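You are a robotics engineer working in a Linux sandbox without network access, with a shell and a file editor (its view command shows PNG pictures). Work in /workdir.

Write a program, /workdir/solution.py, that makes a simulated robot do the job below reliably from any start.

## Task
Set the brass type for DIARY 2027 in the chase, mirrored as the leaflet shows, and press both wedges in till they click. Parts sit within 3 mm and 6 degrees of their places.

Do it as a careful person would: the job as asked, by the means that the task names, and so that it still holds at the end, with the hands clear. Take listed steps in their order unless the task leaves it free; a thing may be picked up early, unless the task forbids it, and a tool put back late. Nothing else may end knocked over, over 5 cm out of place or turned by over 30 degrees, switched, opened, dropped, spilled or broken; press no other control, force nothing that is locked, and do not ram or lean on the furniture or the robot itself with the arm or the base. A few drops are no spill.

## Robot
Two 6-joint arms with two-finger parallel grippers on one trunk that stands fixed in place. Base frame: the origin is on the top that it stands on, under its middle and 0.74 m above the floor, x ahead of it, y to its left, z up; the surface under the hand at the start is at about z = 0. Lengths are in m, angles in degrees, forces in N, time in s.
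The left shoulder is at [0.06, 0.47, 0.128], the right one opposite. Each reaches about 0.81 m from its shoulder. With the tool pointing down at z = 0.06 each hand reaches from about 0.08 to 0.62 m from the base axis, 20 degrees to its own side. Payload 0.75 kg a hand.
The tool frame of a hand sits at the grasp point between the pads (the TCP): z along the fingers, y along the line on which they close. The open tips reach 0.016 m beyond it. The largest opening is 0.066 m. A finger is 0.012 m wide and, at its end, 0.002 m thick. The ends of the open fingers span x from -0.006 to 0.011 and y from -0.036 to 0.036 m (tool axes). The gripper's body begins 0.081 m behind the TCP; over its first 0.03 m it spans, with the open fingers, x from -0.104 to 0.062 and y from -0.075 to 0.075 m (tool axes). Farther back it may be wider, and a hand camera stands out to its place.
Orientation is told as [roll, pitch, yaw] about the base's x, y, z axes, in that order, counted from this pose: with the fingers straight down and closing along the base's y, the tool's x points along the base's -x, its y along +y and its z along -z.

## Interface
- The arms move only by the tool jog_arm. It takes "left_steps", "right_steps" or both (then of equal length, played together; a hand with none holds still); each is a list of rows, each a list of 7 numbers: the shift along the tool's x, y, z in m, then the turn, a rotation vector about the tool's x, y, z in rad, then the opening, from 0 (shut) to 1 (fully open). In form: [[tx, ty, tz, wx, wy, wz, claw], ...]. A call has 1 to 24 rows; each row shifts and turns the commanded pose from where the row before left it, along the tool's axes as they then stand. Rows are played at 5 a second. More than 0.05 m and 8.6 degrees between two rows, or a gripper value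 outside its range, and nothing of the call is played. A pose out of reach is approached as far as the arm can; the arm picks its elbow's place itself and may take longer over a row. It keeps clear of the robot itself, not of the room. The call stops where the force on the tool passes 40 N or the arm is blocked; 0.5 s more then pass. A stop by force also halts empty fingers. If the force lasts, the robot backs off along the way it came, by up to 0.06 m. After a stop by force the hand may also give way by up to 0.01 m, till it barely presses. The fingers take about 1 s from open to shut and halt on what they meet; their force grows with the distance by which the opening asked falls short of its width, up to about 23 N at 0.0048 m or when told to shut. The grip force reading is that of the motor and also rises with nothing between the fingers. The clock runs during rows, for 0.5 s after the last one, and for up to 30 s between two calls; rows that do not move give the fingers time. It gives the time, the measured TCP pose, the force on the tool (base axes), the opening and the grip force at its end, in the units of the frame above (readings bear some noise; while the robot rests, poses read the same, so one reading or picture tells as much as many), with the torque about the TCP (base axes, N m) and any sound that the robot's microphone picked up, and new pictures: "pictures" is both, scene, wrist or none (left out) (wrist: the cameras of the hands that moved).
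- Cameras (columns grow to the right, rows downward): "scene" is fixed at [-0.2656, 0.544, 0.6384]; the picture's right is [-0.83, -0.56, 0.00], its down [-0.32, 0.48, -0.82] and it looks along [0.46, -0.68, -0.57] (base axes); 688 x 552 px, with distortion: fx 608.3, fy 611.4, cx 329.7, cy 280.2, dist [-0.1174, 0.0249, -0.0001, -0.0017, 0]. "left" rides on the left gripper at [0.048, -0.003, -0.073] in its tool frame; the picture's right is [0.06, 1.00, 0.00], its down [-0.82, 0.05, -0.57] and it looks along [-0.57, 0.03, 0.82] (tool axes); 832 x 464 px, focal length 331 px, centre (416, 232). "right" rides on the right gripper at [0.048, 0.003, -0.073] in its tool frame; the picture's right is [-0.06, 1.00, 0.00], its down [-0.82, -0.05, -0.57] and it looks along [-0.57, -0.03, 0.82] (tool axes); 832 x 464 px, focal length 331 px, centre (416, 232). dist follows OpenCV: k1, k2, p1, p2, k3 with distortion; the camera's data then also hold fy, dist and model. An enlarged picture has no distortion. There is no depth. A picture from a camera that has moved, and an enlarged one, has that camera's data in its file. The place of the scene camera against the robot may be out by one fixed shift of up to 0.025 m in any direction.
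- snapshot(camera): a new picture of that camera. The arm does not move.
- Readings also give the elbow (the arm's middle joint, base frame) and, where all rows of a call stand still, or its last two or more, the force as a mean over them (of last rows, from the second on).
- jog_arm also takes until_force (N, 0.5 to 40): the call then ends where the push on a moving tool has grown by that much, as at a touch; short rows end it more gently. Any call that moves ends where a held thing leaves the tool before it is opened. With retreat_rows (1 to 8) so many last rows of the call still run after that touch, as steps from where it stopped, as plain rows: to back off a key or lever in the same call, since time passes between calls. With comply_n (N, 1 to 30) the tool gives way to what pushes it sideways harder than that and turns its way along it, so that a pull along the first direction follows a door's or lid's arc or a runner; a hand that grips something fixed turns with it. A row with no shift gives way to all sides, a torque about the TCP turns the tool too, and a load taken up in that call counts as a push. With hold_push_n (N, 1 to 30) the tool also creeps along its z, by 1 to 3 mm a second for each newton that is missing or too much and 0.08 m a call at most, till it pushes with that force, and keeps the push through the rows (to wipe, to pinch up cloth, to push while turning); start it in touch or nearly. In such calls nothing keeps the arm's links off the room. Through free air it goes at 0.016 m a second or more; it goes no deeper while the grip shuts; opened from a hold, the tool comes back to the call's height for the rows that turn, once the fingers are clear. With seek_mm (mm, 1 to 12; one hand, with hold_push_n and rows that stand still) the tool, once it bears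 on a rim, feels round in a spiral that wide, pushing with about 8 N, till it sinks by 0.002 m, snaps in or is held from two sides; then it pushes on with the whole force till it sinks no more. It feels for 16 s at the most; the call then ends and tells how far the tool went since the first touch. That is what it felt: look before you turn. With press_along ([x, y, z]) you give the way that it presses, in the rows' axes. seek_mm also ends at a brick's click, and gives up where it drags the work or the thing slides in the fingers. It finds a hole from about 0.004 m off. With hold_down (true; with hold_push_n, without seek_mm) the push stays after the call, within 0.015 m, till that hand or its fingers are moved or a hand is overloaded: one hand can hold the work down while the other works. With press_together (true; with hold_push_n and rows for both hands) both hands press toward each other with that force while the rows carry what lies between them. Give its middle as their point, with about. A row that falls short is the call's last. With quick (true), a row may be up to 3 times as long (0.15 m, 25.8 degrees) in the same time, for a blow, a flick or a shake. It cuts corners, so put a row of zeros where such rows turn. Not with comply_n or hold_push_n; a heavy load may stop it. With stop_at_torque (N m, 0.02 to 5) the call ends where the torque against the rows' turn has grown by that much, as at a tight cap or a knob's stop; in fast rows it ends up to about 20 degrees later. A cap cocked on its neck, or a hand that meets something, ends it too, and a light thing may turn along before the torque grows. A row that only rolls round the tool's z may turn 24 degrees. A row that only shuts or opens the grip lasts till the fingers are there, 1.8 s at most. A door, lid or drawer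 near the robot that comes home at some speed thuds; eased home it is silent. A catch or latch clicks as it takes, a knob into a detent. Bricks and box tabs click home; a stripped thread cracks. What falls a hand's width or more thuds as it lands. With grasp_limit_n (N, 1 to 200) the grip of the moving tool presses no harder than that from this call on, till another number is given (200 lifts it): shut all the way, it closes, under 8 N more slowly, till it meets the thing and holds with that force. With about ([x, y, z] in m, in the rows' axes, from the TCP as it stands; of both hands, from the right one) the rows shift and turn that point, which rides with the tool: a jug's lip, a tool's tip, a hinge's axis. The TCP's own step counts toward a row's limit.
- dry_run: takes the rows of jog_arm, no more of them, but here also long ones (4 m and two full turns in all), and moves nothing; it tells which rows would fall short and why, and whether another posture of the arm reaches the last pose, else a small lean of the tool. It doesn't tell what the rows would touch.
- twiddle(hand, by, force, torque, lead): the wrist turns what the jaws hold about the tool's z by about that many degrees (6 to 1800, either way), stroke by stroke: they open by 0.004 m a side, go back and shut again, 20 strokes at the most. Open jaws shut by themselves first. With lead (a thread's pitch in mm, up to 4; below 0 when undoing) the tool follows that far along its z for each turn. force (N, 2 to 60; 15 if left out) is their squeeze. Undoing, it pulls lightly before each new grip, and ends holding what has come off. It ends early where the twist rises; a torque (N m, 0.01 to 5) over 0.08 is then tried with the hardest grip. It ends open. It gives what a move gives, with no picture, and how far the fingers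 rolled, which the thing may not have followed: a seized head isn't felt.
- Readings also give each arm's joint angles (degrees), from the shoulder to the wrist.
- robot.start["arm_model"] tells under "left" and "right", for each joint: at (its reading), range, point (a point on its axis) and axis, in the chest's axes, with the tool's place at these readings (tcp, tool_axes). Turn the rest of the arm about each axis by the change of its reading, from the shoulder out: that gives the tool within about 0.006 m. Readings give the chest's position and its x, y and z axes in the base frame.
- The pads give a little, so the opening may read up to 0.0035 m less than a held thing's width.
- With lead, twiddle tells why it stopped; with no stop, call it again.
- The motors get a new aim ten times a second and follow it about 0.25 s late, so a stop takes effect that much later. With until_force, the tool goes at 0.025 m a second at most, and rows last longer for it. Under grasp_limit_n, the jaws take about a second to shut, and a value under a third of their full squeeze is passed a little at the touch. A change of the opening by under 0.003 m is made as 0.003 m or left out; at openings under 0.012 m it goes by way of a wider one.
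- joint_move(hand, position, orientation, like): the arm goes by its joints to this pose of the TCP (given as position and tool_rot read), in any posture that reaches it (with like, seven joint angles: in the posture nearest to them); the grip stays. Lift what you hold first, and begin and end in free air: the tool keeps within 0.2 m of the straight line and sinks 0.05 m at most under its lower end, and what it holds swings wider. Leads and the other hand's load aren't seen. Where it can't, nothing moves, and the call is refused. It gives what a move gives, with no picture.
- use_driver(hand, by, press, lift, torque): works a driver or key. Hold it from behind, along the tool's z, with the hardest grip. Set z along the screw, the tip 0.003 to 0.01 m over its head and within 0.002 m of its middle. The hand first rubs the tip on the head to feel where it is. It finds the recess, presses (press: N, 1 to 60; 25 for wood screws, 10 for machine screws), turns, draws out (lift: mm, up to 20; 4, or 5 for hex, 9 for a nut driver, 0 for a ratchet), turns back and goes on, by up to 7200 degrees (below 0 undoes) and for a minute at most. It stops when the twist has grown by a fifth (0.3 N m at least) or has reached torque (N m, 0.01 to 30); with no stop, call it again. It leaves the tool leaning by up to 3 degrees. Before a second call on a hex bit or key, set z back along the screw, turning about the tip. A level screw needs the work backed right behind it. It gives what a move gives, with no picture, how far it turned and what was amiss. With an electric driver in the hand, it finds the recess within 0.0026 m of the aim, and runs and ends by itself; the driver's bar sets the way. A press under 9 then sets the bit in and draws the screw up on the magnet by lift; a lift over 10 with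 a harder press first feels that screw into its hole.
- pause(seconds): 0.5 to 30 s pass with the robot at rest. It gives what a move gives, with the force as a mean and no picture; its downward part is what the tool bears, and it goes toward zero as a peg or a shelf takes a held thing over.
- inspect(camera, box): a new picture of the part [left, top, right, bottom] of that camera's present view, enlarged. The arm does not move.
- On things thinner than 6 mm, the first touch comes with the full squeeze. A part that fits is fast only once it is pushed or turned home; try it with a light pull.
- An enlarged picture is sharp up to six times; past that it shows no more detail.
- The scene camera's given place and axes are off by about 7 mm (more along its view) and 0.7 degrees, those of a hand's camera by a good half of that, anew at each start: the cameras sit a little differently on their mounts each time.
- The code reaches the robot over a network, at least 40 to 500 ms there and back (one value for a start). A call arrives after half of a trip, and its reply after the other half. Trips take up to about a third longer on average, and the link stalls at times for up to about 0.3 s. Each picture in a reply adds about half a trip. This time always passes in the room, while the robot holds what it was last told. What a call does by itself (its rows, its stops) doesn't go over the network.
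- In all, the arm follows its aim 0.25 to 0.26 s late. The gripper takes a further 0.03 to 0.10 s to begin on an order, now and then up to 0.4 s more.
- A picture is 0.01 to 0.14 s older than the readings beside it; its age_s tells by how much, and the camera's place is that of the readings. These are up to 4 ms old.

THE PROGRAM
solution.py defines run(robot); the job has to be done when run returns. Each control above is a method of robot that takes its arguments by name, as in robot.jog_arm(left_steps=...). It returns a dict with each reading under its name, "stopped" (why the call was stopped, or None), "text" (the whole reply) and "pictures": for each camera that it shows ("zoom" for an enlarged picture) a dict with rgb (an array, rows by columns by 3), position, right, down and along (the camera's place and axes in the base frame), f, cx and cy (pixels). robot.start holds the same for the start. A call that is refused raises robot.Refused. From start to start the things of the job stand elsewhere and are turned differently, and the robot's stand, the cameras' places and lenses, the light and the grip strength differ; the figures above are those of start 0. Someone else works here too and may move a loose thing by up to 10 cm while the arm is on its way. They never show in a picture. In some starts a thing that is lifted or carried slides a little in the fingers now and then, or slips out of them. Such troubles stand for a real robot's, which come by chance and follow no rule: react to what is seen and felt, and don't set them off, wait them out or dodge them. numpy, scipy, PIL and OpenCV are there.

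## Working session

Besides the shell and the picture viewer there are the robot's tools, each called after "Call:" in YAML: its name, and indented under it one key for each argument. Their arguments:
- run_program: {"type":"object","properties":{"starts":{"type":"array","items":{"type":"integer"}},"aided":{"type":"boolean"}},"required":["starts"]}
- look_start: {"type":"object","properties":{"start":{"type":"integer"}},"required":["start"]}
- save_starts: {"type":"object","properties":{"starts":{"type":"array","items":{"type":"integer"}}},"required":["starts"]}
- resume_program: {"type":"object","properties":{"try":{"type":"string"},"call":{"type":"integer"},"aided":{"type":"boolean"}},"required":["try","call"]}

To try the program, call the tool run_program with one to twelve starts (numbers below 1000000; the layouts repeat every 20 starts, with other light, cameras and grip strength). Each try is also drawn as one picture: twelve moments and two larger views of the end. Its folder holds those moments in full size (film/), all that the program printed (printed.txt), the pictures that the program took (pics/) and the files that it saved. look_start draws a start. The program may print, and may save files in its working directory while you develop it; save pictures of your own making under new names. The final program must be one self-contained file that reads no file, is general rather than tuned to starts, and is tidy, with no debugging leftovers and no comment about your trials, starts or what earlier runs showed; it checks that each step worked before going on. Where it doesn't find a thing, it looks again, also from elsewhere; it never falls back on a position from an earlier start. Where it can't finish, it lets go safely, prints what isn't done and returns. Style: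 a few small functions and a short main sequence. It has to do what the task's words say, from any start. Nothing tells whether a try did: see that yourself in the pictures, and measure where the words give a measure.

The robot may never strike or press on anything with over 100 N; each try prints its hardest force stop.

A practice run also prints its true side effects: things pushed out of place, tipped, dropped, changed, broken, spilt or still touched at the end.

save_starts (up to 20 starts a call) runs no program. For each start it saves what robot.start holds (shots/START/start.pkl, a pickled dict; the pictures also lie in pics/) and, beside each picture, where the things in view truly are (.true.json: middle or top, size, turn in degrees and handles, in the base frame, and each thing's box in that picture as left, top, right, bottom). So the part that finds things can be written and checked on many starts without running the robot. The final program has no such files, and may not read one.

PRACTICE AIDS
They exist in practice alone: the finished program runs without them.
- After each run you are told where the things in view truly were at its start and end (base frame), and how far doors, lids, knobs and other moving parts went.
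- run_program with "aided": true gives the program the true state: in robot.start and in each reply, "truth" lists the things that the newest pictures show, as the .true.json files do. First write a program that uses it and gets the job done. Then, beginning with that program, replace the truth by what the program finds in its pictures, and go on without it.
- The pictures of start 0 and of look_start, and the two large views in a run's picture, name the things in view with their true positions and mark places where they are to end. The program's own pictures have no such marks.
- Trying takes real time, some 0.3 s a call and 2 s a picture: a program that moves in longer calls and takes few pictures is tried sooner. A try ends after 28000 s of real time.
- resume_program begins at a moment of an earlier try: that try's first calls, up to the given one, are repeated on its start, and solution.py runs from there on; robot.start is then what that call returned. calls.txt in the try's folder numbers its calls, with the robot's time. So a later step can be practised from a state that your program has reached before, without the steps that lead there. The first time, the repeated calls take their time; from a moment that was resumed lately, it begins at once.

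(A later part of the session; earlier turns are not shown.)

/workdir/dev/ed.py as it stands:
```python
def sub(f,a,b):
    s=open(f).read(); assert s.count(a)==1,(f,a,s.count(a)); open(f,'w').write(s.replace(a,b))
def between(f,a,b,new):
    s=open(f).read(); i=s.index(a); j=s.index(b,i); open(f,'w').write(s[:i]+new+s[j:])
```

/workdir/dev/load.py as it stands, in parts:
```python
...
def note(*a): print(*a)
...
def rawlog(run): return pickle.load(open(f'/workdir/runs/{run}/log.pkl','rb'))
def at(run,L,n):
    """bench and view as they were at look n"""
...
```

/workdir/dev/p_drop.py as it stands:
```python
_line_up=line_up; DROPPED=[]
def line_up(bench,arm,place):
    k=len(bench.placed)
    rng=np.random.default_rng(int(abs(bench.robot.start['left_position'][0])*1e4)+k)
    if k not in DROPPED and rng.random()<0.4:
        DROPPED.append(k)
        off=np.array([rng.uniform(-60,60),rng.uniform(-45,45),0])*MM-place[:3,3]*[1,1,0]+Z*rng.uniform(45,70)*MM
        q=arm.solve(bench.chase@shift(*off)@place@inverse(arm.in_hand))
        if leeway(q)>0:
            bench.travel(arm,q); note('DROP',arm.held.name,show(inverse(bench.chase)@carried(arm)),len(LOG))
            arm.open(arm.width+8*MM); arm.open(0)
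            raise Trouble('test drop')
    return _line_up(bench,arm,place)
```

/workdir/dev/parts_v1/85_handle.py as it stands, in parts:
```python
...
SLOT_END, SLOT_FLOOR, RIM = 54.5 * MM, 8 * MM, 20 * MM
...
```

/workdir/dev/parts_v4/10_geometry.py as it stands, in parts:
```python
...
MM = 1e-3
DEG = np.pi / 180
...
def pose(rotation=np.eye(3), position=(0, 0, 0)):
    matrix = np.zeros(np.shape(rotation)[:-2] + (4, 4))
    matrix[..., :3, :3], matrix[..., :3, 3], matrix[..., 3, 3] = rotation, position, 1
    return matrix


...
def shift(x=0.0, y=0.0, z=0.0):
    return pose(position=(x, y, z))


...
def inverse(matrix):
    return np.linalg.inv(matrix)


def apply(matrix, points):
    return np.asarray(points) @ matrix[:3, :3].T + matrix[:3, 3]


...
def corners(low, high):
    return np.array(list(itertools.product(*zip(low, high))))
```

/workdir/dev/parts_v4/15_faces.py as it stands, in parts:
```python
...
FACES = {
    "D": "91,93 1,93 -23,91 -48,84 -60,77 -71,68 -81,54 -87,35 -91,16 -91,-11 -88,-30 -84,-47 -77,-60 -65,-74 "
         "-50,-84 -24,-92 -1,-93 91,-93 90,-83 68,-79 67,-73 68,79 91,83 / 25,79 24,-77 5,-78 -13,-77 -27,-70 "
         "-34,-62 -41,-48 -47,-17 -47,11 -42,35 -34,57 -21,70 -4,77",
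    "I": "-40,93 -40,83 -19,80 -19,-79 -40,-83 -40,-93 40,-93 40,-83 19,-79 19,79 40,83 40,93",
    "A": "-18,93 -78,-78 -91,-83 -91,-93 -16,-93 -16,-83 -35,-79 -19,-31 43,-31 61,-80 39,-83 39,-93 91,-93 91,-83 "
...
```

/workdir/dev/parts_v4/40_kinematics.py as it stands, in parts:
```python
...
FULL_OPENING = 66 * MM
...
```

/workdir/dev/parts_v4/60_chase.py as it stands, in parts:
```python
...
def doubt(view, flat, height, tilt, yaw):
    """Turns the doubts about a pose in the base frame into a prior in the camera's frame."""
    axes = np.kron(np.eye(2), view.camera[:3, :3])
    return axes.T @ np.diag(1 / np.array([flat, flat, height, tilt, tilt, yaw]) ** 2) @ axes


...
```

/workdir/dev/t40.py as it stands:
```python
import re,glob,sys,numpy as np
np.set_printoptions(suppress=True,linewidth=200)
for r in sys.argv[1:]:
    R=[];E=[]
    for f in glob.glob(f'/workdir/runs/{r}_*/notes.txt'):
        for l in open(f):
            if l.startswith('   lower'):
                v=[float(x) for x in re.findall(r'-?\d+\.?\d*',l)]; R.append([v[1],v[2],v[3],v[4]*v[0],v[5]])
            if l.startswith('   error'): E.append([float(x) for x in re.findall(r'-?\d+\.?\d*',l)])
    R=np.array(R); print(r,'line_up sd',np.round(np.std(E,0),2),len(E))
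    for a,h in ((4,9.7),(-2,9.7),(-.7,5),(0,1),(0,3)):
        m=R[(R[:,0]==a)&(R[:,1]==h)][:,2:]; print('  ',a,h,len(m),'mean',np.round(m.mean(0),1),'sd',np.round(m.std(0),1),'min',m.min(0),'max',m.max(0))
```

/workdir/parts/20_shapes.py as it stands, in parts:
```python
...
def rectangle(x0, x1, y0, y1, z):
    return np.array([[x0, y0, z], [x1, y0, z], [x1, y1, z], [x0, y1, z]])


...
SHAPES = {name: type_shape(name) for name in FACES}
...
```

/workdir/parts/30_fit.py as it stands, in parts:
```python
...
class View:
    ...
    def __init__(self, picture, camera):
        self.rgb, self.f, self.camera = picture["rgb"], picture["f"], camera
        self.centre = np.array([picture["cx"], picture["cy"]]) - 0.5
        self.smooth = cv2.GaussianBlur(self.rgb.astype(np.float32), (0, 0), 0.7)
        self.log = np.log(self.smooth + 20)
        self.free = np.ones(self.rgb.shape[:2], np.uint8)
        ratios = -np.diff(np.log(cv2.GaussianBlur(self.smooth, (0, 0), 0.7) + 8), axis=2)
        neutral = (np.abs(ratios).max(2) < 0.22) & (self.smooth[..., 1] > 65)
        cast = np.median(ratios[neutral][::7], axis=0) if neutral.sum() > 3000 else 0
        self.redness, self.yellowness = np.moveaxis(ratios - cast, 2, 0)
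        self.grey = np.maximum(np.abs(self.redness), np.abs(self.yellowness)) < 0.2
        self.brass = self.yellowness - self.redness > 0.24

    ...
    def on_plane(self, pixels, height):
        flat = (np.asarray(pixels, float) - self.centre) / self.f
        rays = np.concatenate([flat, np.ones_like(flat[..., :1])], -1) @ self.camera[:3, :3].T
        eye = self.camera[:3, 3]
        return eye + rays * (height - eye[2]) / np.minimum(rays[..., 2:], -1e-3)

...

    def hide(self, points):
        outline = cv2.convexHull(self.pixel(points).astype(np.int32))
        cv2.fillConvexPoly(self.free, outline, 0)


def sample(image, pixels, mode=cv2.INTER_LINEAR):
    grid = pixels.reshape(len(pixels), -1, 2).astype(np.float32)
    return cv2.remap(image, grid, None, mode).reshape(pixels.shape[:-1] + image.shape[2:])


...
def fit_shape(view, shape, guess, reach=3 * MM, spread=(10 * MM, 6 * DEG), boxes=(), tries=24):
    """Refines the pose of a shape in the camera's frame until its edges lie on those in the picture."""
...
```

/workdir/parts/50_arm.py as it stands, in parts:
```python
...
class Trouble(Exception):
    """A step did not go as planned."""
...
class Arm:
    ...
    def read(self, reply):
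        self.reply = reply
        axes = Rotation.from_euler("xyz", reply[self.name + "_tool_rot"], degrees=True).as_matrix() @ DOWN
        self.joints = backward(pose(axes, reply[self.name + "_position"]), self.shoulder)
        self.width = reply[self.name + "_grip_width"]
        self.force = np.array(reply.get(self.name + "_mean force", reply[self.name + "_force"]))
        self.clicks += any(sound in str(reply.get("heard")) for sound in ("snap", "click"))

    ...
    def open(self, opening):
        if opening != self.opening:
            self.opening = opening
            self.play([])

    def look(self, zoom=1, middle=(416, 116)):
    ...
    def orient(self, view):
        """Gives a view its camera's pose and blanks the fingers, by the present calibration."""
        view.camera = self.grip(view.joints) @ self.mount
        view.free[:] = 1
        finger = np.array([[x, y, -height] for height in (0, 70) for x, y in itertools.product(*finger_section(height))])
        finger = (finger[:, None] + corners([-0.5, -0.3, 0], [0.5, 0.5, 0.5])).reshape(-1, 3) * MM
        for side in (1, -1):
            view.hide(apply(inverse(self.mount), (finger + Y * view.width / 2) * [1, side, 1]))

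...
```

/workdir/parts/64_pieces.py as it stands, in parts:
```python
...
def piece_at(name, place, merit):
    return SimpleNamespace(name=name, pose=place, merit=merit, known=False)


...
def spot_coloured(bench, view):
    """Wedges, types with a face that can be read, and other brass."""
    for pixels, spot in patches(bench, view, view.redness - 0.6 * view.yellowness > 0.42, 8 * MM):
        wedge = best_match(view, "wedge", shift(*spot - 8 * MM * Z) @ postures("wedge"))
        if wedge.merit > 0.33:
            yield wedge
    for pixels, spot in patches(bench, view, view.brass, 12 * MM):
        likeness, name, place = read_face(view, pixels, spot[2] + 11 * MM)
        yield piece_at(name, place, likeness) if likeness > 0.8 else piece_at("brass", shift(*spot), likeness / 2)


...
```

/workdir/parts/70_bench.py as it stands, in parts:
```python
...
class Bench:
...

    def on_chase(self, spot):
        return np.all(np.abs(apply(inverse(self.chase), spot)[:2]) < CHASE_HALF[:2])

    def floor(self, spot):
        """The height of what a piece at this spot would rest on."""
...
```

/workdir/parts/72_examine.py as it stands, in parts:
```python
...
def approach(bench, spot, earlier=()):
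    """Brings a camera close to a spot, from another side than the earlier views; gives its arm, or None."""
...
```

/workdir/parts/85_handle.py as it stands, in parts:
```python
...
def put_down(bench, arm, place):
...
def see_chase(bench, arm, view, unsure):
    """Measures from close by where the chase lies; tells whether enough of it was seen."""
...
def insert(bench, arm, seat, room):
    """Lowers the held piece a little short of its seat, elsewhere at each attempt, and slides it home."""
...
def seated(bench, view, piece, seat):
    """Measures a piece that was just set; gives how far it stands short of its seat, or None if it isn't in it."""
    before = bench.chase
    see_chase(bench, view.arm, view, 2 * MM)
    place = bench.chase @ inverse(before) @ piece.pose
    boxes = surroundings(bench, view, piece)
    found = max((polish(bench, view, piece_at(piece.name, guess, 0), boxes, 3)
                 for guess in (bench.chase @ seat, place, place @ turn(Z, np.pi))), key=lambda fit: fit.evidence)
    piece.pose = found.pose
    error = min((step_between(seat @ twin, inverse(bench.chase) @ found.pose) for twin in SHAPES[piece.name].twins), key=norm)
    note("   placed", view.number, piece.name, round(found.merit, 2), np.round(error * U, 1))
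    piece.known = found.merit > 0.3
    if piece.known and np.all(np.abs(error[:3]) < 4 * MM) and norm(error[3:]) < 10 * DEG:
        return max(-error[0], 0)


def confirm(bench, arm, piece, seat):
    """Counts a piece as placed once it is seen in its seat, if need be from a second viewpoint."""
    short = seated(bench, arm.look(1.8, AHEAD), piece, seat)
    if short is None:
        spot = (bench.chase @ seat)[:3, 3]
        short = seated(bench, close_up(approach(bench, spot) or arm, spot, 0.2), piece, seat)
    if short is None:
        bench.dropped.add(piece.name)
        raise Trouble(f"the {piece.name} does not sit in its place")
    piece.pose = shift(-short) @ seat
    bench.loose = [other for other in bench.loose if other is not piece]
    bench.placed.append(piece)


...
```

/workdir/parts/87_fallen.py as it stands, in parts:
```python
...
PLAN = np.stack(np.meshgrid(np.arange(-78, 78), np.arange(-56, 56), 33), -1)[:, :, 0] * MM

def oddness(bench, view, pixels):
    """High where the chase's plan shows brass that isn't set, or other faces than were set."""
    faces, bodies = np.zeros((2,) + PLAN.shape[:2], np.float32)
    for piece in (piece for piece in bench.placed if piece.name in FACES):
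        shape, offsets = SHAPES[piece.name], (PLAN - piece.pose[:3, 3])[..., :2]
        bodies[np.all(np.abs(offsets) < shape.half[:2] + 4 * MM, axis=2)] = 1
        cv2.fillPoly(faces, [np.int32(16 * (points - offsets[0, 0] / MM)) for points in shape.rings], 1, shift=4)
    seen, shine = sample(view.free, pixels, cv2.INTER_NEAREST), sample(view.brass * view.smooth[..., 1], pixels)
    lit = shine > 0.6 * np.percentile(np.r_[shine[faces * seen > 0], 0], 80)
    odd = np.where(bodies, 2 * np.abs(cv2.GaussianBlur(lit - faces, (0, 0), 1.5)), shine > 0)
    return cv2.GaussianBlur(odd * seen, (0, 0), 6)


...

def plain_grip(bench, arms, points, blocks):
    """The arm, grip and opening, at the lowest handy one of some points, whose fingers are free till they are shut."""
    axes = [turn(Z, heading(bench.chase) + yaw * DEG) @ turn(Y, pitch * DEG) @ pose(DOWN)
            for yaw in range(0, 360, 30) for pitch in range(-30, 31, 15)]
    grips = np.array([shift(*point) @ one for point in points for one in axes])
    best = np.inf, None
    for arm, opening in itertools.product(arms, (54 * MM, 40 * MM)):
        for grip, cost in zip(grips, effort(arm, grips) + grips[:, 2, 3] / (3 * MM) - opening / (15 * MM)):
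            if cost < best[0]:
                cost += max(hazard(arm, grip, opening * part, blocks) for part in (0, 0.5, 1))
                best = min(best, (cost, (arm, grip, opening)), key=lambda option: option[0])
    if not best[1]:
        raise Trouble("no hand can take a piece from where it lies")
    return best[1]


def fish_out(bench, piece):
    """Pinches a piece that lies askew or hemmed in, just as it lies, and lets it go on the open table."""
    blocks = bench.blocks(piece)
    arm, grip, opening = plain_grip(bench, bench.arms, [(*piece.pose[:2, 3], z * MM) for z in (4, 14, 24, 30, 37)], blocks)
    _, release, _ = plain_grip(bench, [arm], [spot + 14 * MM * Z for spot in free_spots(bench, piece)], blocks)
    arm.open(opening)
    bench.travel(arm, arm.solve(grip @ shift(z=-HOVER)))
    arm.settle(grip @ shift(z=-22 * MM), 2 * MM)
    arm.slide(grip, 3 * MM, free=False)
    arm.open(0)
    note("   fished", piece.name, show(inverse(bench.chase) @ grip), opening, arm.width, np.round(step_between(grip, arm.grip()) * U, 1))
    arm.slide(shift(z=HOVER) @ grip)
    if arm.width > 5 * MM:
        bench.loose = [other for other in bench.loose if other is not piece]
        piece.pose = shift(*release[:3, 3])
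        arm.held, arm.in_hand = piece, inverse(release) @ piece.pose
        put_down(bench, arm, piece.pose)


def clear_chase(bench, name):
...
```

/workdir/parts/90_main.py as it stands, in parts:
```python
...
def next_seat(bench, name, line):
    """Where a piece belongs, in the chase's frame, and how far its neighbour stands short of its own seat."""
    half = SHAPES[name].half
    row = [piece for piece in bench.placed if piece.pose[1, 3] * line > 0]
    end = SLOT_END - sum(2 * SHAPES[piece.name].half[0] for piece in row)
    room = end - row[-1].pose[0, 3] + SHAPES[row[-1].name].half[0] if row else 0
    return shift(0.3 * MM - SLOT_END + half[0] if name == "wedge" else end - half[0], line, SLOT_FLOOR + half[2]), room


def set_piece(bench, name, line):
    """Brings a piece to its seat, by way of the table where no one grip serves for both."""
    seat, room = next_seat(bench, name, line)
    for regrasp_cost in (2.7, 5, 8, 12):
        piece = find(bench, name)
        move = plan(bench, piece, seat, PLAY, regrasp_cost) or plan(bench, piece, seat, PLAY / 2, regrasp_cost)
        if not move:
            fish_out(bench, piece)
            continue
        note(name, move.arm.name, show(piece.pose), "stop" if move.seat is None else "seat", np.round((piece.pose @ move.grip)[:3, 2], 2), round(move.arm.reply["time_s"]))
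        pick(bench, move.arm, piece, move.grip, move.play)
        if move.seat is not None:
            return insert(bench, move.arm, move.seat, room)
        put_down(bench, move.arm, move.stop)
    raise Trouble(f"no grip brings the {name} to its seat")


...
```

View /workdir/pics/a.png

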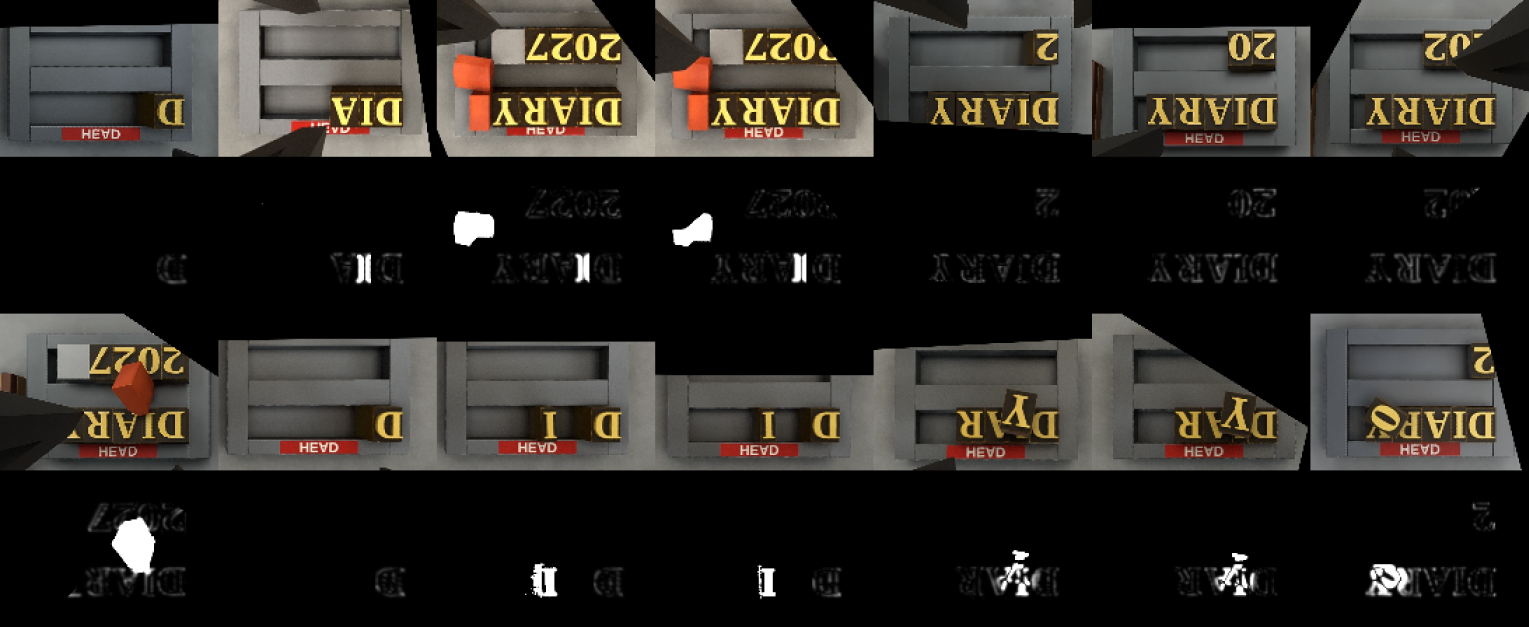

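```bash
cd /workdir && cat > /tmp/e6.py <<'E'
exec(open('/workdir/dev/ed.py').read())
f='/workdir/parts/87_fallen.py'
between(f,'def oddness(','def plain_grip','''def as_set(bench, view):
    """Masks of where a picture should show the set faces, the tops of their types, their brass, and red."""
    faces, tops, brass, red = np.zeros((4,) + view.free.shape, np.float32)
    to_camera = inverse(view.camera) @ bench.chase
    view.fill(red, apply(to_camera, rectangle(-33, 33, 34, 50, 20) * MM), 1)
    for piece in bench.placed:
        shape = SHAPES[piece.name]
        place = fit_shape(view, shape, to_camera @ piece.pose, 5 * MM, doubt(view, 2 * MM, 0.5 * MM, 0.5 * DEG, 2 * DEG)).pose
        body = apply(place, corners(-shape.half - 2 * MM, shape.half + 2 * MM))
        if piece.name == "wedge":
            view.fill(red, body, 1)
        if piece.name in FACES:
            view.fill(brass, body, 1)
            view.fill(tops, apply(place, corners(-shape.half, shape.half)[1::2]), 1)
            rings = [apply(place, np.insert(points, 2, 11.5, axis=1) * MM) for points in shape.rings]
            cv2.fillPoly(faces, [np.int32(16 * view.pixel(points)) for points in rings], 1, shift=4)
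    return faces, tops, brass, red


def oddness(bench, view):
    """High where a picture of the chase shows brass or red that isn't set, or other faces than were set."""
    faces, tops, brass, red = as_set(bench, view)
    shine = view.brass * view.smooth[..., 1]
    lit = np.clip(2 * shine / (np.percentile(np.r_[shine[faces * view.free > 0], 0], 70) + 1) - 0.7, 0, 1)
    unlike = 2.5 * np.abs(cv2.GaussianBlur(lit - faces, (0, 0), view.f / view.camera[2, 3] * MM))
    return np.float32((np.where(tops, unlike, view.brass * (1 - brass)) + view.red * (1 - red)) * view.free)


def odd_spot(bench, target):
    """Looks at a part of the chase; gives the middle of what does not belong on it, or None."""
    view = (approach(bench, target) or bench.busy).look(1.6)
    if not see_chase(bench, view.arm, view, 2 * MM):
        raise Trouble("the chase is not where it was")
    pixels = view.pixel(apply(inverse(view.camera) @ bench.chase, PLAN))
    odd = cv2.GaussianBlur(sample(oddness(bench, view), pixels), (0, 0), 6)
    note("   odd", view.number, round(float(odd.max()), 2))
    if odd.max() > 0.35:
        near = norm(PLAN - PLAN.reshape(-1, 3)[odd.argmax()], axis=2) < 22 * MM
        pixel = pixels[near & (odd > 0.5 * odd.max())].mean(0)
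        return view.on_plane(pixel, bench.floor(view.on_plane(pixel, 40 * MM)) + 14 * MM)


''')
sub(f,'''        put_down(bench, arm, piece.pose)
''','''        put_down(bench, arm, piece.pose)
    arm.open(FULL_OPENING)
''')
f='/workdir/parts/30_fit.py'
between(f,'    def hide(','def sample(','''    def fill(self, mask, points, value):
        """Paints on a mask the outline round some points of the camera's frame."""
        cv2.fillConvexPoly(mask, cv2.convexHull(self.pixel(points).astype(np.int32)), value)


''')
sub(f,'self.brass = self.yellowness - self.redness > 0.24','self.brass, self.red = self.yellowness - self.redness > 0.24, self.redness - 0.6 * self.yellowness > 0.42')
sub('/workdir/parts/50_arm.py','view.hide(apply(inverse(self.mount), (finger + Y * view.width / 2) * [1, side, 1]))','view.fill(view.free, apply(inverse(self.mount), (finger + Y * view.width / 2) * [1, side, 1]), 0)')
f='/workdir/parts/64_pieces.py'
sub(f,'view.redness - 0.6 * view.yellowness > 0.42, 8 * MM','view.red, 8 * MM')
sub(f,'merit=merit, known=False)','merit=merit, known=False, short=0.0)')
f='/workdir/parts/70_bench.py'
sub(f,'''    def on_chase(''','''    def row(self, line):
        return [piece for piece in self.placed if piece.pose[1, 3] * line > 0]

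    def on_chase(''')
f='/workdir/parts/85_handle.py'
sub(f,'''    piece.pose = shift(-short) @ seat
''','''    for other in bench.row(seat[1, 3]):
        pushed = max(other.short - short, 0)
        other.pose, other.short = shift(pushed) @ other.pose, other.short - pushed
    piece.pose, piece.short = shift(-short) @ seat, short
''')
f='/workdir/parts/90_main.py'
between(f,'    half = SHAPES[name].half\n    row =','def set_piece','''    half, row = SHAPES[name].half, bench.row(line)
    end = SLOT_END - sum(2 * SHAPES[piece.name].half[0] for piece in row)
    x = 0.3 * MM - SLOT_END + half[0] if name == "wedge" else end - half[0]
    return shift(x, line, SLOT_FLOOR + half[2]), row[-1].short if row else 0


''')
E
python /tmp/e6.py && cat > /tmp/c.py <<'E'
exec(open('/workdir/dev/load.py').read())
for run,n in (('023_start70',125),('023_start70',126),('023_start66',307),('023_start67',297),('023_start67',315),('023_start65',90),('023_start65',132),('023_start70',68)):
    L=rawlog(run); b,a,v=at(run,L,n); b.chase=L[n+1]['chase']; v.arm=a; a.look=lambda z: v; approach=lambda b,t: a
    for p in b.placed:
        if p.name=='I': p.pose[0,3]=.028
    spot=odd_spot(b,np.zeros(3)); print(run,n,None if spot is None else np.round(spot*1e3))
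E
python /tmp/c.py | grep -v chase; grep -B1 -A14 "DROP A" runs/023_start65/notes.txt | cut -c1-140; grep -B28 "I does not sit" runs/023_start68/notes.txt | cut -c1-120 | tail -17; grep -B6 -A3 "A does not lie" runs/023_start65/notes.txt | cut -c1-140; python dev/t40.py 023; python dev/build.py dev/logging.inc dev/p_drop.py
```

```text
   odd 125 0.57
023_start70 125 [227. -57.  46.]
   odd 126 0.7
023_start70 126 [225. -56.  46.]
   odd 307 0.88
023_start66 307 [401.  53.  35.]
   odd 297 1.15
023_start67 297 [214. -71.  34.]
   odd 315 0.07
023_start67 315 None
   odd 90 0.41
023_start65 90 [278.  57.  24.]
   odd 132 0.22
023_start65 132 None
   odd 68 0.43
023_start70 68 [228. -36.  24.]
   held 88 0.51 0.53 54 [-0.   0.1 -0.5  0.3  0.6  0.1] 0.0245
DROP A [-41.7 -23.3  71.6   9.    0.3   0. ] 89
TROUBLE test drop 636 603
   chase 89 0.69 180 [ 0.56 -0.07 -0.19 -0.03  0.01 -0.06]
   chase 90 0.61 146 [-0.06 -0.    0.19  0.05  0.01 -0.01]
   odd 90 0.44
   chase 91 0.61 155 [ 0.37  0.2   0.4  -0.03 -0.03  0.04]
   odd 91 0.51
   chase 92 0.65 130 [-0.59 -0.31 -0.15 -0.03 -0.04  0.02]
   odd 92 0.21
   examine A 94 [28.7] [0.45] [281.   57.1  24.5  -0.    0.4 -89.9]
A left [281.   57.1  24.5  -0.    0.4 -89.9] seat [-0.    0.01 -1.  ] 658
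   hover 95 0.47 [ 0.1 -0.4 -2.1 -0.3 -0.  -0.1]
   gripped 0.0245 [-0.7 -0.  -1.2  0.   0.   0. ]
   held 96 0.52 0.55 55 [ 0.5  0.2 -0.3  0.1  0.4  0.1] 0.0245
   held 97 0.53 0.54 55 [ 0.1  0.  -0.1 -0.1  0.2 -0. ] 0.0245
   error [ 0.05  0.09 -0.02 -0.05  0.08  0.14]
   lower -1 [4.  9.7] [ 0.7 -2.4 10.5 -9.3 -0.2 -0.1] [ 1.3  -0.05  2.76]
   lower -1 [4.  8.2] [ 0.3 -2.5 10.4 -9.5 -0.1 -0. ] [0.95 1.63 5.8 ]
   lower -1 [4.  6.7] [-0.  -3.2 10.5 -9.5  0.   0. ] [-4.1   7.56  9.33]
   lower -1 [-2.   9.7] [ 0.9  2.3 10.1 -9.6 -0.1 -0.1] [ 3.51 -5.73 -2.  ]
   lower -1 [-0.7  5. ] [ 0.7  1.   5.9 -6.6 -0.3 -0.2] [-2.04  1.8   1.43]
   lower -1 [0. 1.] [-0.4  0.1  1.7 -0.1 -0.1 -0. ] [-3.94  2.77  1.14]
   held 83 0.46 0.51 34 [ 0.1 -0.  -0.2 -0.1 -0.1  0.5] 0.0242
   chase 83 0.57 53 [ 0.19  0.21  0.12 -0.01  0.    0.02]
   home [-4.2 -0.2  2.8 -0.1  0.2 -0.6] [-7.41  0.24  2.23]
   home [-4.2 -0.4  2.5 -0.1  0.4 -0.6] [-8.8   0.43  3.02]
   home [-4.2 -0.5  2.2  0.   0.6 -0.8] [-10.51  -0.15   4.21]
   chase 84 0.6 107 [ 0.14  0.04 -0.39  0.05  0.16 -0.06]
   placed 84 I 0.47 [-4.9 -0.2  1.1 -0.1 -0.1 -0.9]
   chase 85 0.56 106 [ 0.19 -0.21 -0.13 -0.1  -0.07  0.04]
   placed 85 I 0.48 [-4.4  1.1  4.2  1.3 -0.5 -1.3]
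TROUBLE the I does not sit in its place 718 656
   home [-0.4  0.4  0.5 -0.1 -0.   0. ] [ 3.92  6.74 -0.71]
   chase 67 0.55 112 [ 0.08 -0.09 -0.17  0.01 -0.1   0.  ]
   placed 67 I 0.54 [-0.1  0.   0.4 -0.1 -0.   0.1]
   examine A 69 [30.1] [0.46] [376.9 130.7  12.7   0.    0.1 103.8]
A left [376.9 130.7  12.7   0.    0.1 103.8] seat [-0. -0. -1.] 514
   hover 70 0.0 [ 2.   2.5 -1.1  0.4 -0.3  5.6]
TROUBLE the A does not lie as it did 521 507
   chase 71 0.69 183 [-0.83 -0.31  0.57 -0.01  0.05  0.01]
   examine A 86 [29.3] [0.43] [293.5 149.3  13.   -0.3   0.1 111.2]
A left [293.5 149.3  13.   -0.3   0.1 111.2] seat [ 0.01  0.   -1.  ] 609
023 line_up sd [0.47 0.51 0.71 0.22 0.19 0.22] 52
   4 9.7 52 mean [-0.   2.   9.6] sd [0.5 0.6 0.7] min [-1.9  0.5  7.8] max [ 1.3  4.  11.1]
   -2 9.7 52 mean [-0.2 -2.1  9.6] sd [0.9 0.5 0.8] min [-3.1 -3.5  7.8] max [ 2.4 -1.2 11.6]
   -0.7 5 52 mean [-0.2 -1.1  5.5] sd [0.8 0.4 0.7] min [-2.  -2.4  3.8] max [ 1.  -0.3  7.1]
   0 1 45 mean [-0.2 -0.1  1. ] sd [0.8 0.3 0.4] min [-2.6 -1.1  0. ] max [1.5 0.7 2.2]
   0 3 7 mean [ 0.1 -0.1  4.5] sd [0.6 0.4 1.2] min [-0.8 -0.8  3. ] max [0.9 0.5 6.9]
1964 lines
```

```bash
cd /workdir && cat > /tmp/e7.py <<'E'
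exec(open('/workdir/dev/ed.py').read())
f='/workdir/parts/85_handle.py'
sub(f,'''    """Measures a piece that was just set; gives how far it stands short of its seat, or None if it isn't in it."""
''','''    """Measures a piece that was just set; gives how far it stands short of its seat, or None if it isn't in it.

    The I is narrower than the fingers, so it may stand further off until the next type pushes it home.
    """
''')
sub(f,'''    if piece.known and np.all(np.abs(error[:3]) < 4 * MM) and norm(error[3:]) < 10 * DEG:''','''    allowed = np.array([7 if piece.name == "I" else 4, 4, 4]) * MM
    if piece.known and np.all(np.abs(error[:3]) < allowed) and norm(error[3:]) < 10 * DEG:''')
E
python /tmp/e7.py; cp -r parts dev/parts_v5; python dev/build.py dev/logging.inc dev/p_drop.py
```

```text
1968 lines
```

Call:
run_program:
  starts: [66,70,72,73,74]

```text
start 66: the program ran to its end; ended at 1730 s after 833 calls; force stops 0; side effects: none; picture: runs/024_start66/film.png
truly, at the start (base frame, m): type chase middle [0.352, 0.042, 0.01], turned -173.0 degrees; type letter d middle [0.499, 0.028, 0.012], turned 177.0 degrees; type letter i middle [0.281, 0.329, 0.006], turned 109.0 degrees; type letter a middle [0.5, 0.163, 0.012], turned 161.0 degrees; type letter r middle [0.431, 0.472, 0.012], turned 104.0 degrees; type letter y middle [0.268, 0.44, 0.012], turned -88.0 degrees; type figure two middle [0.21, -0.188, 0.012], turned 64.0 degrees; type figure nought middle [0.489, -0.124, 0.012], turned 120.0 degrees; type figure two middle [0.18, -0.093, 0.012], turned -142.0 degrees; type figure seven middle [0.209, -0.043, 0.012], turned -47.0 degrees; blank quad middle [0.442, -0.315, 0.018], turned 35.0 degrees; locking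 wedge middle [0.358, -0.085, 0.007], turned -49.0 degrees; locking wedge middle [0.208, 0.086, 0.007], turned 1.0 degrees; type letter e middle [0.403, 0.233, 0.02], turned -89.0 degrees; type figure six middle [0.368, -0.199, 0.02], turned -84.0 degrees; letter galley middle [0.375, 0.26, 0.007], turned -90.0 degrees
truly, at the end (base frame, m): type chase middle [0.352, 0.042, 0.01], turned -174.0 degrees; type letter d middle [0.31, 0.014, 0.022], turned -174.0 degrees; type letter i middle [0.326, 0.016, 0.022], turned -174.0 degrees; type letter a middle [0.342, 0.018, 0.022], turned -174.0 degrees; type letter r middle [0.363, 0.021, 0.022], turned -174.0 degrees; type letter y middle [0.384, 0.023, 0.022], turned -174.0 degrees; type figure two middle [0.304, 0.06, 0.022], turned -174.0 degrees; type figure nought middle [0.321, 0.062, 0.022], turned 6.0 degrees; type figure two middle [0.338, 0.064, 0.022], turned -174.0 degrees; type figure seven middle [0.356, 0.066, 0.022], turned -174.0 degrees; blank quad middle [0.376, 0.068, 0.02], turned -173.0 degrees; locking wedge middle [0.396, 0.071, 0.023], turned -174.0 degrees; locking wedge middle [0.401, 0.025, 0.023], turned -173.0 degrees; type letter p middle [0.337, 0.341, 0.02], turned -87.0 degrees; letter galley middle [0.375, 0.26, 0.007], turned -90.0 degrees; figure galley middle [0.412, -0.259, 0.007], turned -84.0 degrees
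Trouble: test drop
Trouble: test drop
Trouble: test drop
Trouble: test drop
Trouble: test drop
placed 12 clicks [2, 0]

start 70: the program ran to its end; ended at 5297 s after 2104 calls; force stops 3, the hardest at 48 N; side effects: none; picture: runs/024_start70/film.png
truly, at the start (base frame, m): type chase middle [0.21, -0.035, 0.01], turned -90.0 degrees; type letter d middle [0.036, 0.12, 0.012], turned 40.0 degrees; type letter i middle [0.397, 0.099, 0.012], turned -44.0 degrees; type letter a middle [0.242, 0.163, 0.02], turned 13.0 degrees; type letter r middle [0.418, 0.21, 0.012], turned 13.0 degrees; type letter y middle [0.088, 0.066, 0.012], turned -120.0 degrees; type figure two middle [0.271, -0.214, 0.02], turned -100.0 degrees; type figure nought middle [0.313, -0.13, 0.012], turned 115.0 degrees; type figure two middle [0.051, -0.197, 0.012], turned 128.0 degrees; type figure seven middle [0.072, -0.075, 0.012], turned 9.0 degrees; blank quad middle [0.317, -0.459, 0.01], turned 49.0 degrees; locking wedge middle [0.357, -0.014, 0.007], turned -63.0 degrees; locking wedge middle [0.082, -0.021, 0.007], turned -94.0 degrees; type figure six middle [0.244, -0.261, 0.02], turned -76.0 degrees; figure galley middle [0.297, -0.313, 0.007], turned -76.0 degrees; type letter e middle [0.298, 0.198, 0.02], turned -87.0 degrees
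truly, at the end (base frame, m): type chase middle [0.224, -0.046, 0.01], turned -103.0 degrees; type letter d middle [0.236, -0.093, 0.022], turned -103.0 degrees; type letter i middle [0.24, -0.078, 0.022], turned -103.0 degrees; type letter a middle [0.243, -0.062, 0.022], turned -103.0 degrees; type letter r middle [0.248, -0.042, 0.022], turned -103.0 degrees; type letter y middle [0.253, -0.022, 0.022], turned -103.0 degrees; type figure two middle [0.199, -0.051, 0.022], turned -103.0 degrees; type figure nought middle [0.195, -0.068, 0.022], turned -103.0 degrees; type figure two middle [0.191, -0.085, 0.022], turned -103.0 degrees; type figure seven middle [0.203, -0.034, 0.022], turned -103.0 degrees; blank quad middle [0.207, -0.014, 0.02], turned 77.0 degrees; locking wedge middle [0.257, -0.005, 0.023], turned 77.0 degrees; locking wedge middle [0.214, 0.013, 0.027], turned 89.0 degrees; type letter p middle [0.229, 0.304, 0.02], turned -85.0 degrees; figure galley middle [0.299, -0.316, 0.007], turned -75.0 degrees; type figure six middle [0.246, -0.264, 0.02], turned -75.0 degrees
Trouble: test drop
Trouble: the D does not lie as it did
Trouble: test drop
Trouble: the right arm did not get there: stopped in row 6 (right hand): the held thing left the tool; the commanded pose is now the measured one
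Trouble: test drop
Trouble: test drop
Trouble: test drop
Trouble: test drop
Trouble: test drop
Trouble: test drop
Trouble: test drop
Trouble: test drop
Trouble: the right arm did not get there: stopped in row 3 (right hand): the force on the tool passed its limit at 47 N (the readings are from after the stop); the commanded pose is now the measured one
Trouble: the wedge is not seen between the fingers
Trouble: the right arm did not get there: stopped in row 9 (right hand): the force on the tool passed its limit at 41 N (the readings are from after the stop); the commanded pose is now the measured one
Trouble: the left arm did not get there: stopped in row 5 (left hand): the force on the tool passed its limit at 48 N (the readings are from after the stop); the commanded pose is now the measured one
Trouble: the wedge does not sit in its place
Trouble: the wedge does not go into its slot
Not done: set the lower wedge, press the lower wedge
placed 11 clicks [1, 0]

start 72: the program ran to its end; ended at 1811 s after 845 calls; force stops 0; side effects: none; picture: runs/024_start72/film.png
truly, at the start (base frame, m): type chase middle [0.369, -0.009, 0.01], turned 9.0 degrees; type letter i middle [0.347, 0.083, 0.012], turned 28.0 degrees; type letter a middle [0.187, 0.149, 0.012], turned -26.0 degrees; type letter r middle [0.431, 0.105, 0.012], turned -77.0 degrees; type letter y middle [0.5, 0.392, 0.012], turned -117.0 degrees; type figure two middle [0.465, -0.118, 0.012], turned 125.0 degrees; type figure nought middle [0.153, -0.052, 0.012], turned 76.0 degrees; type figure seven middle [0.205, 0.009, 0.012], turned -3.0 degrees; blank quad middle [0.344, -0.421, 0.01], turned -35.0 degrees; locking wedge middle [0.25, -0.024, 0.007], turned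 -5.0 degrees; locking wedge middle [0.492, 0.144, 0.007], turned 170.0 degrees; type letter e middle [0.403, 0.233, 0.02], turned -89.0 degrees; type figure six middle [0.338, -0.162, 0.02], turned -82.0 degrees; letter galley middle [0.375, 0.26, 0.007], turned -90.0 degrees; type letter p middle [0.337, 0.341, 0.02], turned -87.0 degrees; figure galley middle [0.385, -0.22, 0.007], turned -82.0 degrees
truly, at the end (base frame, m): type chase middle [0.369, -0.009, 0.01], turned 9.0 degrees; type letter d middle [0.408, 0.021, 0.022], turned 9.0 degrees; type letter i middle [0.393, 0.018, 0.022], turned -171.0 degrees; type letter a middle [0.377, 0.016, 0.022], turned 9.0 degrees; type letter r middle [0.356, 0.012, 0.022], turned 9.0 degrees; type letter y middle [0.336, 0.009, 0.022], turned 9.0 degrees; type figure two middle [0.383, -0.03, 0.022], turned 9.0 degrees; type figure nought middle [0.4, -0.027, 0.022], turned 9.0 degrees; type figure two middle [0.417, -0.024, 0.022], turned 9.0 degrees; type figure seven middle [0.366, -0.033, 0.022], turned 9.0 degrees; blank quad middle [0.345, -0.036, 0.02], turned 9.0 degrees; locking wedge middle [0.325, -0.039, 0.023], turned -171.0 degrees; locking wedge middle [0.318, 0.006, 0.023], turned 10.0 degrees; type letter p middle [0.337, 0.341, 0.02], turned -87.0 degrees; letter galley middle [0.375, 0.26, 0.007], turned -90.0 degrees; type letter e middle [0.403, 0.233, 0.02], turned -89.0 degrees
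Trouble: test drop
Trouble: test drop
Trouble: test drop
Trouble: test drop
Trouble: test drop
placed 12 clicks [0, 2]

start 73: the program ran to its end; ended at 1674 s after 694 calls; force stops 0; side effects: none; picture: runs/024_start73/film.png
truly, at the start (base frame, m): type chase middle [0.184, -0.01, 0.01], turned 158.0 degrees; type letter d middle [0.094, 0.142, 0.012], turned 163.0 degrees; type letter i middle [0.183, 0.09, 0.012], turned 174.0 degrees; type letter a middle [0.372, -0.068, 0.012], turned 67.0 degrees; type letter r middle [0.435, 0.177, 0.012], turned -14.0 degrees; type letter y middle [0.29, 0.113, 0.02], turned -118.0 degrees; type figure two middle [0.313, -0.266, 0.02], turned 42.0 degrees; type figure nought middle [0.287, -0.376, 0.02], turned -144.0 degrees; type figure two middle [0.333, 0.009, 0.012], turned -92.0 degrees; type figure seven middle [0.478, -0.243, 0.012], turned 160.0 degrees; blank quad middle [0.194, -0.115, 0.01], turned -112.0 degrees; locking wedge middle [0.146, 0.178, 0.007], turned 22.0 degrees; locking wedge middle [0.065, -0.113, 0.007], turned 67.0 degrees; type letter e middle [0.353, 0.183, 0.02], turned -89.0 degrees; type figure six middle [0.287, -0.216, 0.02], turned -90.0 degrees; letter galley middle [0.325, 0.21, 0.007], turned -90.0 degrees
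truly, at the end (base frame, m): type chase middle [0.184, -0.01, 0.01], turned 158.0 degrees; type letter d middle [0.135, -0.015, 0.022], turned 158.0 degrees; type letter i middle [0.15, -0.021, 0.022], turned -22.0 degrees; type letter a middle [0.165, -0.027, 0.022], turned 158.0 degrees; type letter r middle [0.184, -0.035, 0.022], turned 158.0 degrees; type letter y middle [0.203, -0.043, 0.022], turned 158.0 degrees; type figure two middle [0.184, 0.015, 0.022], turned 158.0 degrees; type figure nought middle [0.167, 0.022, 0.022], turned -22.0 degrees; type figure two middle [0.15, 0.028, 0.022], turned 158.0 degrees; type figure seven middle [0.2, 0.008, 0.022], turned 158.0 degrees; blank quad middle [0.219, 0.001, 0.02], turned -22.0 degrees; locking wedge middle [0.237, -0.007, 0.023], turned 158.0 degrees; locking wedge middle [0.22, -0.049, 0.023], turned -22.0 degrees; type letter p middle [0.287, 0.291, 0.02], turned -87.0 degrees; figure galley middle [0.325, -0.28, 0.007], turned -90.0 degrees; type figure six middle [0.287, -0.216, 0.02], turned -90.0 degrees
Trouble: test drop
Trouble: test drop
Trouble: test drop
placed 12 clicks [0, 2]

start 74: the program ran to its end; ended at 1954 s after 951 calls; force stops 0; side effects: none; picture: runs/024_start74/film.png
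truly, at the start (base frame, m): type chase middle [0.294, -0.081, 0.01], turned 62.0 degrees; type letter d middle [0.187, 0.019, 0.012], turned -51.0 degrees; type letter i middle [0.394, 0.191, 0.02], turned -21.0 degrees; type letter a middle [0.323, 0.326, 0.012], turned -177.0 degrees; type letter r middle [0.307, 0.138, 0.02], turned -135.0 degrees; type letter y middle [0.505, -0.075, 0.012], turned 159.0 degrees; type figure two middle [0.18, -0.231, 0.012], turned 101.0 degrees; type figure nought middle [0.409, -0.126, 0.012], turned 132.0 degrees; type figure two middle [0.559, -0.295, 0.012], turned -60.0 degrees; type figure seven middle [0.352, -0.402, 0.02], turned -30.0 degrees; blank quad middle [0.239, -0.438, 0.01], turned 11.0 degrees; locking wedge middle [0.463, 0.164, 0.007], turned -130.0 degrees; locking wedge middle [0.166, -0.091, 0.007], turned -64.0 degrees; type letter e middle [0.37, 0.135, 0.02], turned -93.0 degrees; letter galley middle [0.344, 0.164, 0.007], turned -94.0 degrees; figure galley middle [0.375, -0.33, 0.007], turned -90.0 degrees
truly, at the end (base frame, m): type chase middle [0.294, -0.079, 0.01], turned 62.0 degrees; type letter d middle [0.294, -0.029, 0.022], turned 62.0 degrees; type letter i middle [0.286, -0.044, 0.022], turned 62.0 degrees; type letter a middle [0.279, -0.058, 0.022], turned 62.0 degrees; type letter r middle [0.269, -0.076, 0.022], turned 62.0 degrees; type letter y middle [0.26, -0.095, 0.022], turned 62.0 degrees; type figure two middle [0.335, -0.049, 0.022], turned 62.0 degrees; type figure nought middle [0.327, -0.065, 0.022], turned -118.0 degrees; type figure two middle [0.217, -0.065, 0.013], turned 149.0 degrees; type figure seven middle [0.352, -0.402, 0.02], turned -30.0 degrees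; blank quad middle [0.239, -0.438, 0.01], turned 11.0 degrees; locking wedge middle [0.463, 0.164, 0.007], turned -130.0 degrees; locking wedge middle [0.166, -0.091, 0.007], turned -64.0 degrees; figure galley middle [0.375, -0.33, 0.007], turned -90.0 degrees; type figure six middle [0.337, -0.266, 0.02], turned -90.0 degrees; type letter p middle [0.313, 0.248, 0.02], turned -92.0 degrees
Trouble: test drop
Trouble: the fingers did not close on the D
Trouble: test drop
Trouble: test drop
Trouble: test drop
Trouble: no grip brings the 2 to its seat
Trouble: no grip brings the 2 to its seat
Trouble: no grip brings the 2 to its seat
Trouble: the 2 does not lie as it did
Trouble: the 2 is not seen between the fingers
Trouble: the 2 does not lie as it did
Not done: set the 2, set the 7, set the quad, set the upper wedge, press the upper wedge, set the lower wedge, press the lower wedge
placed 7 clicks [0, 0]
```

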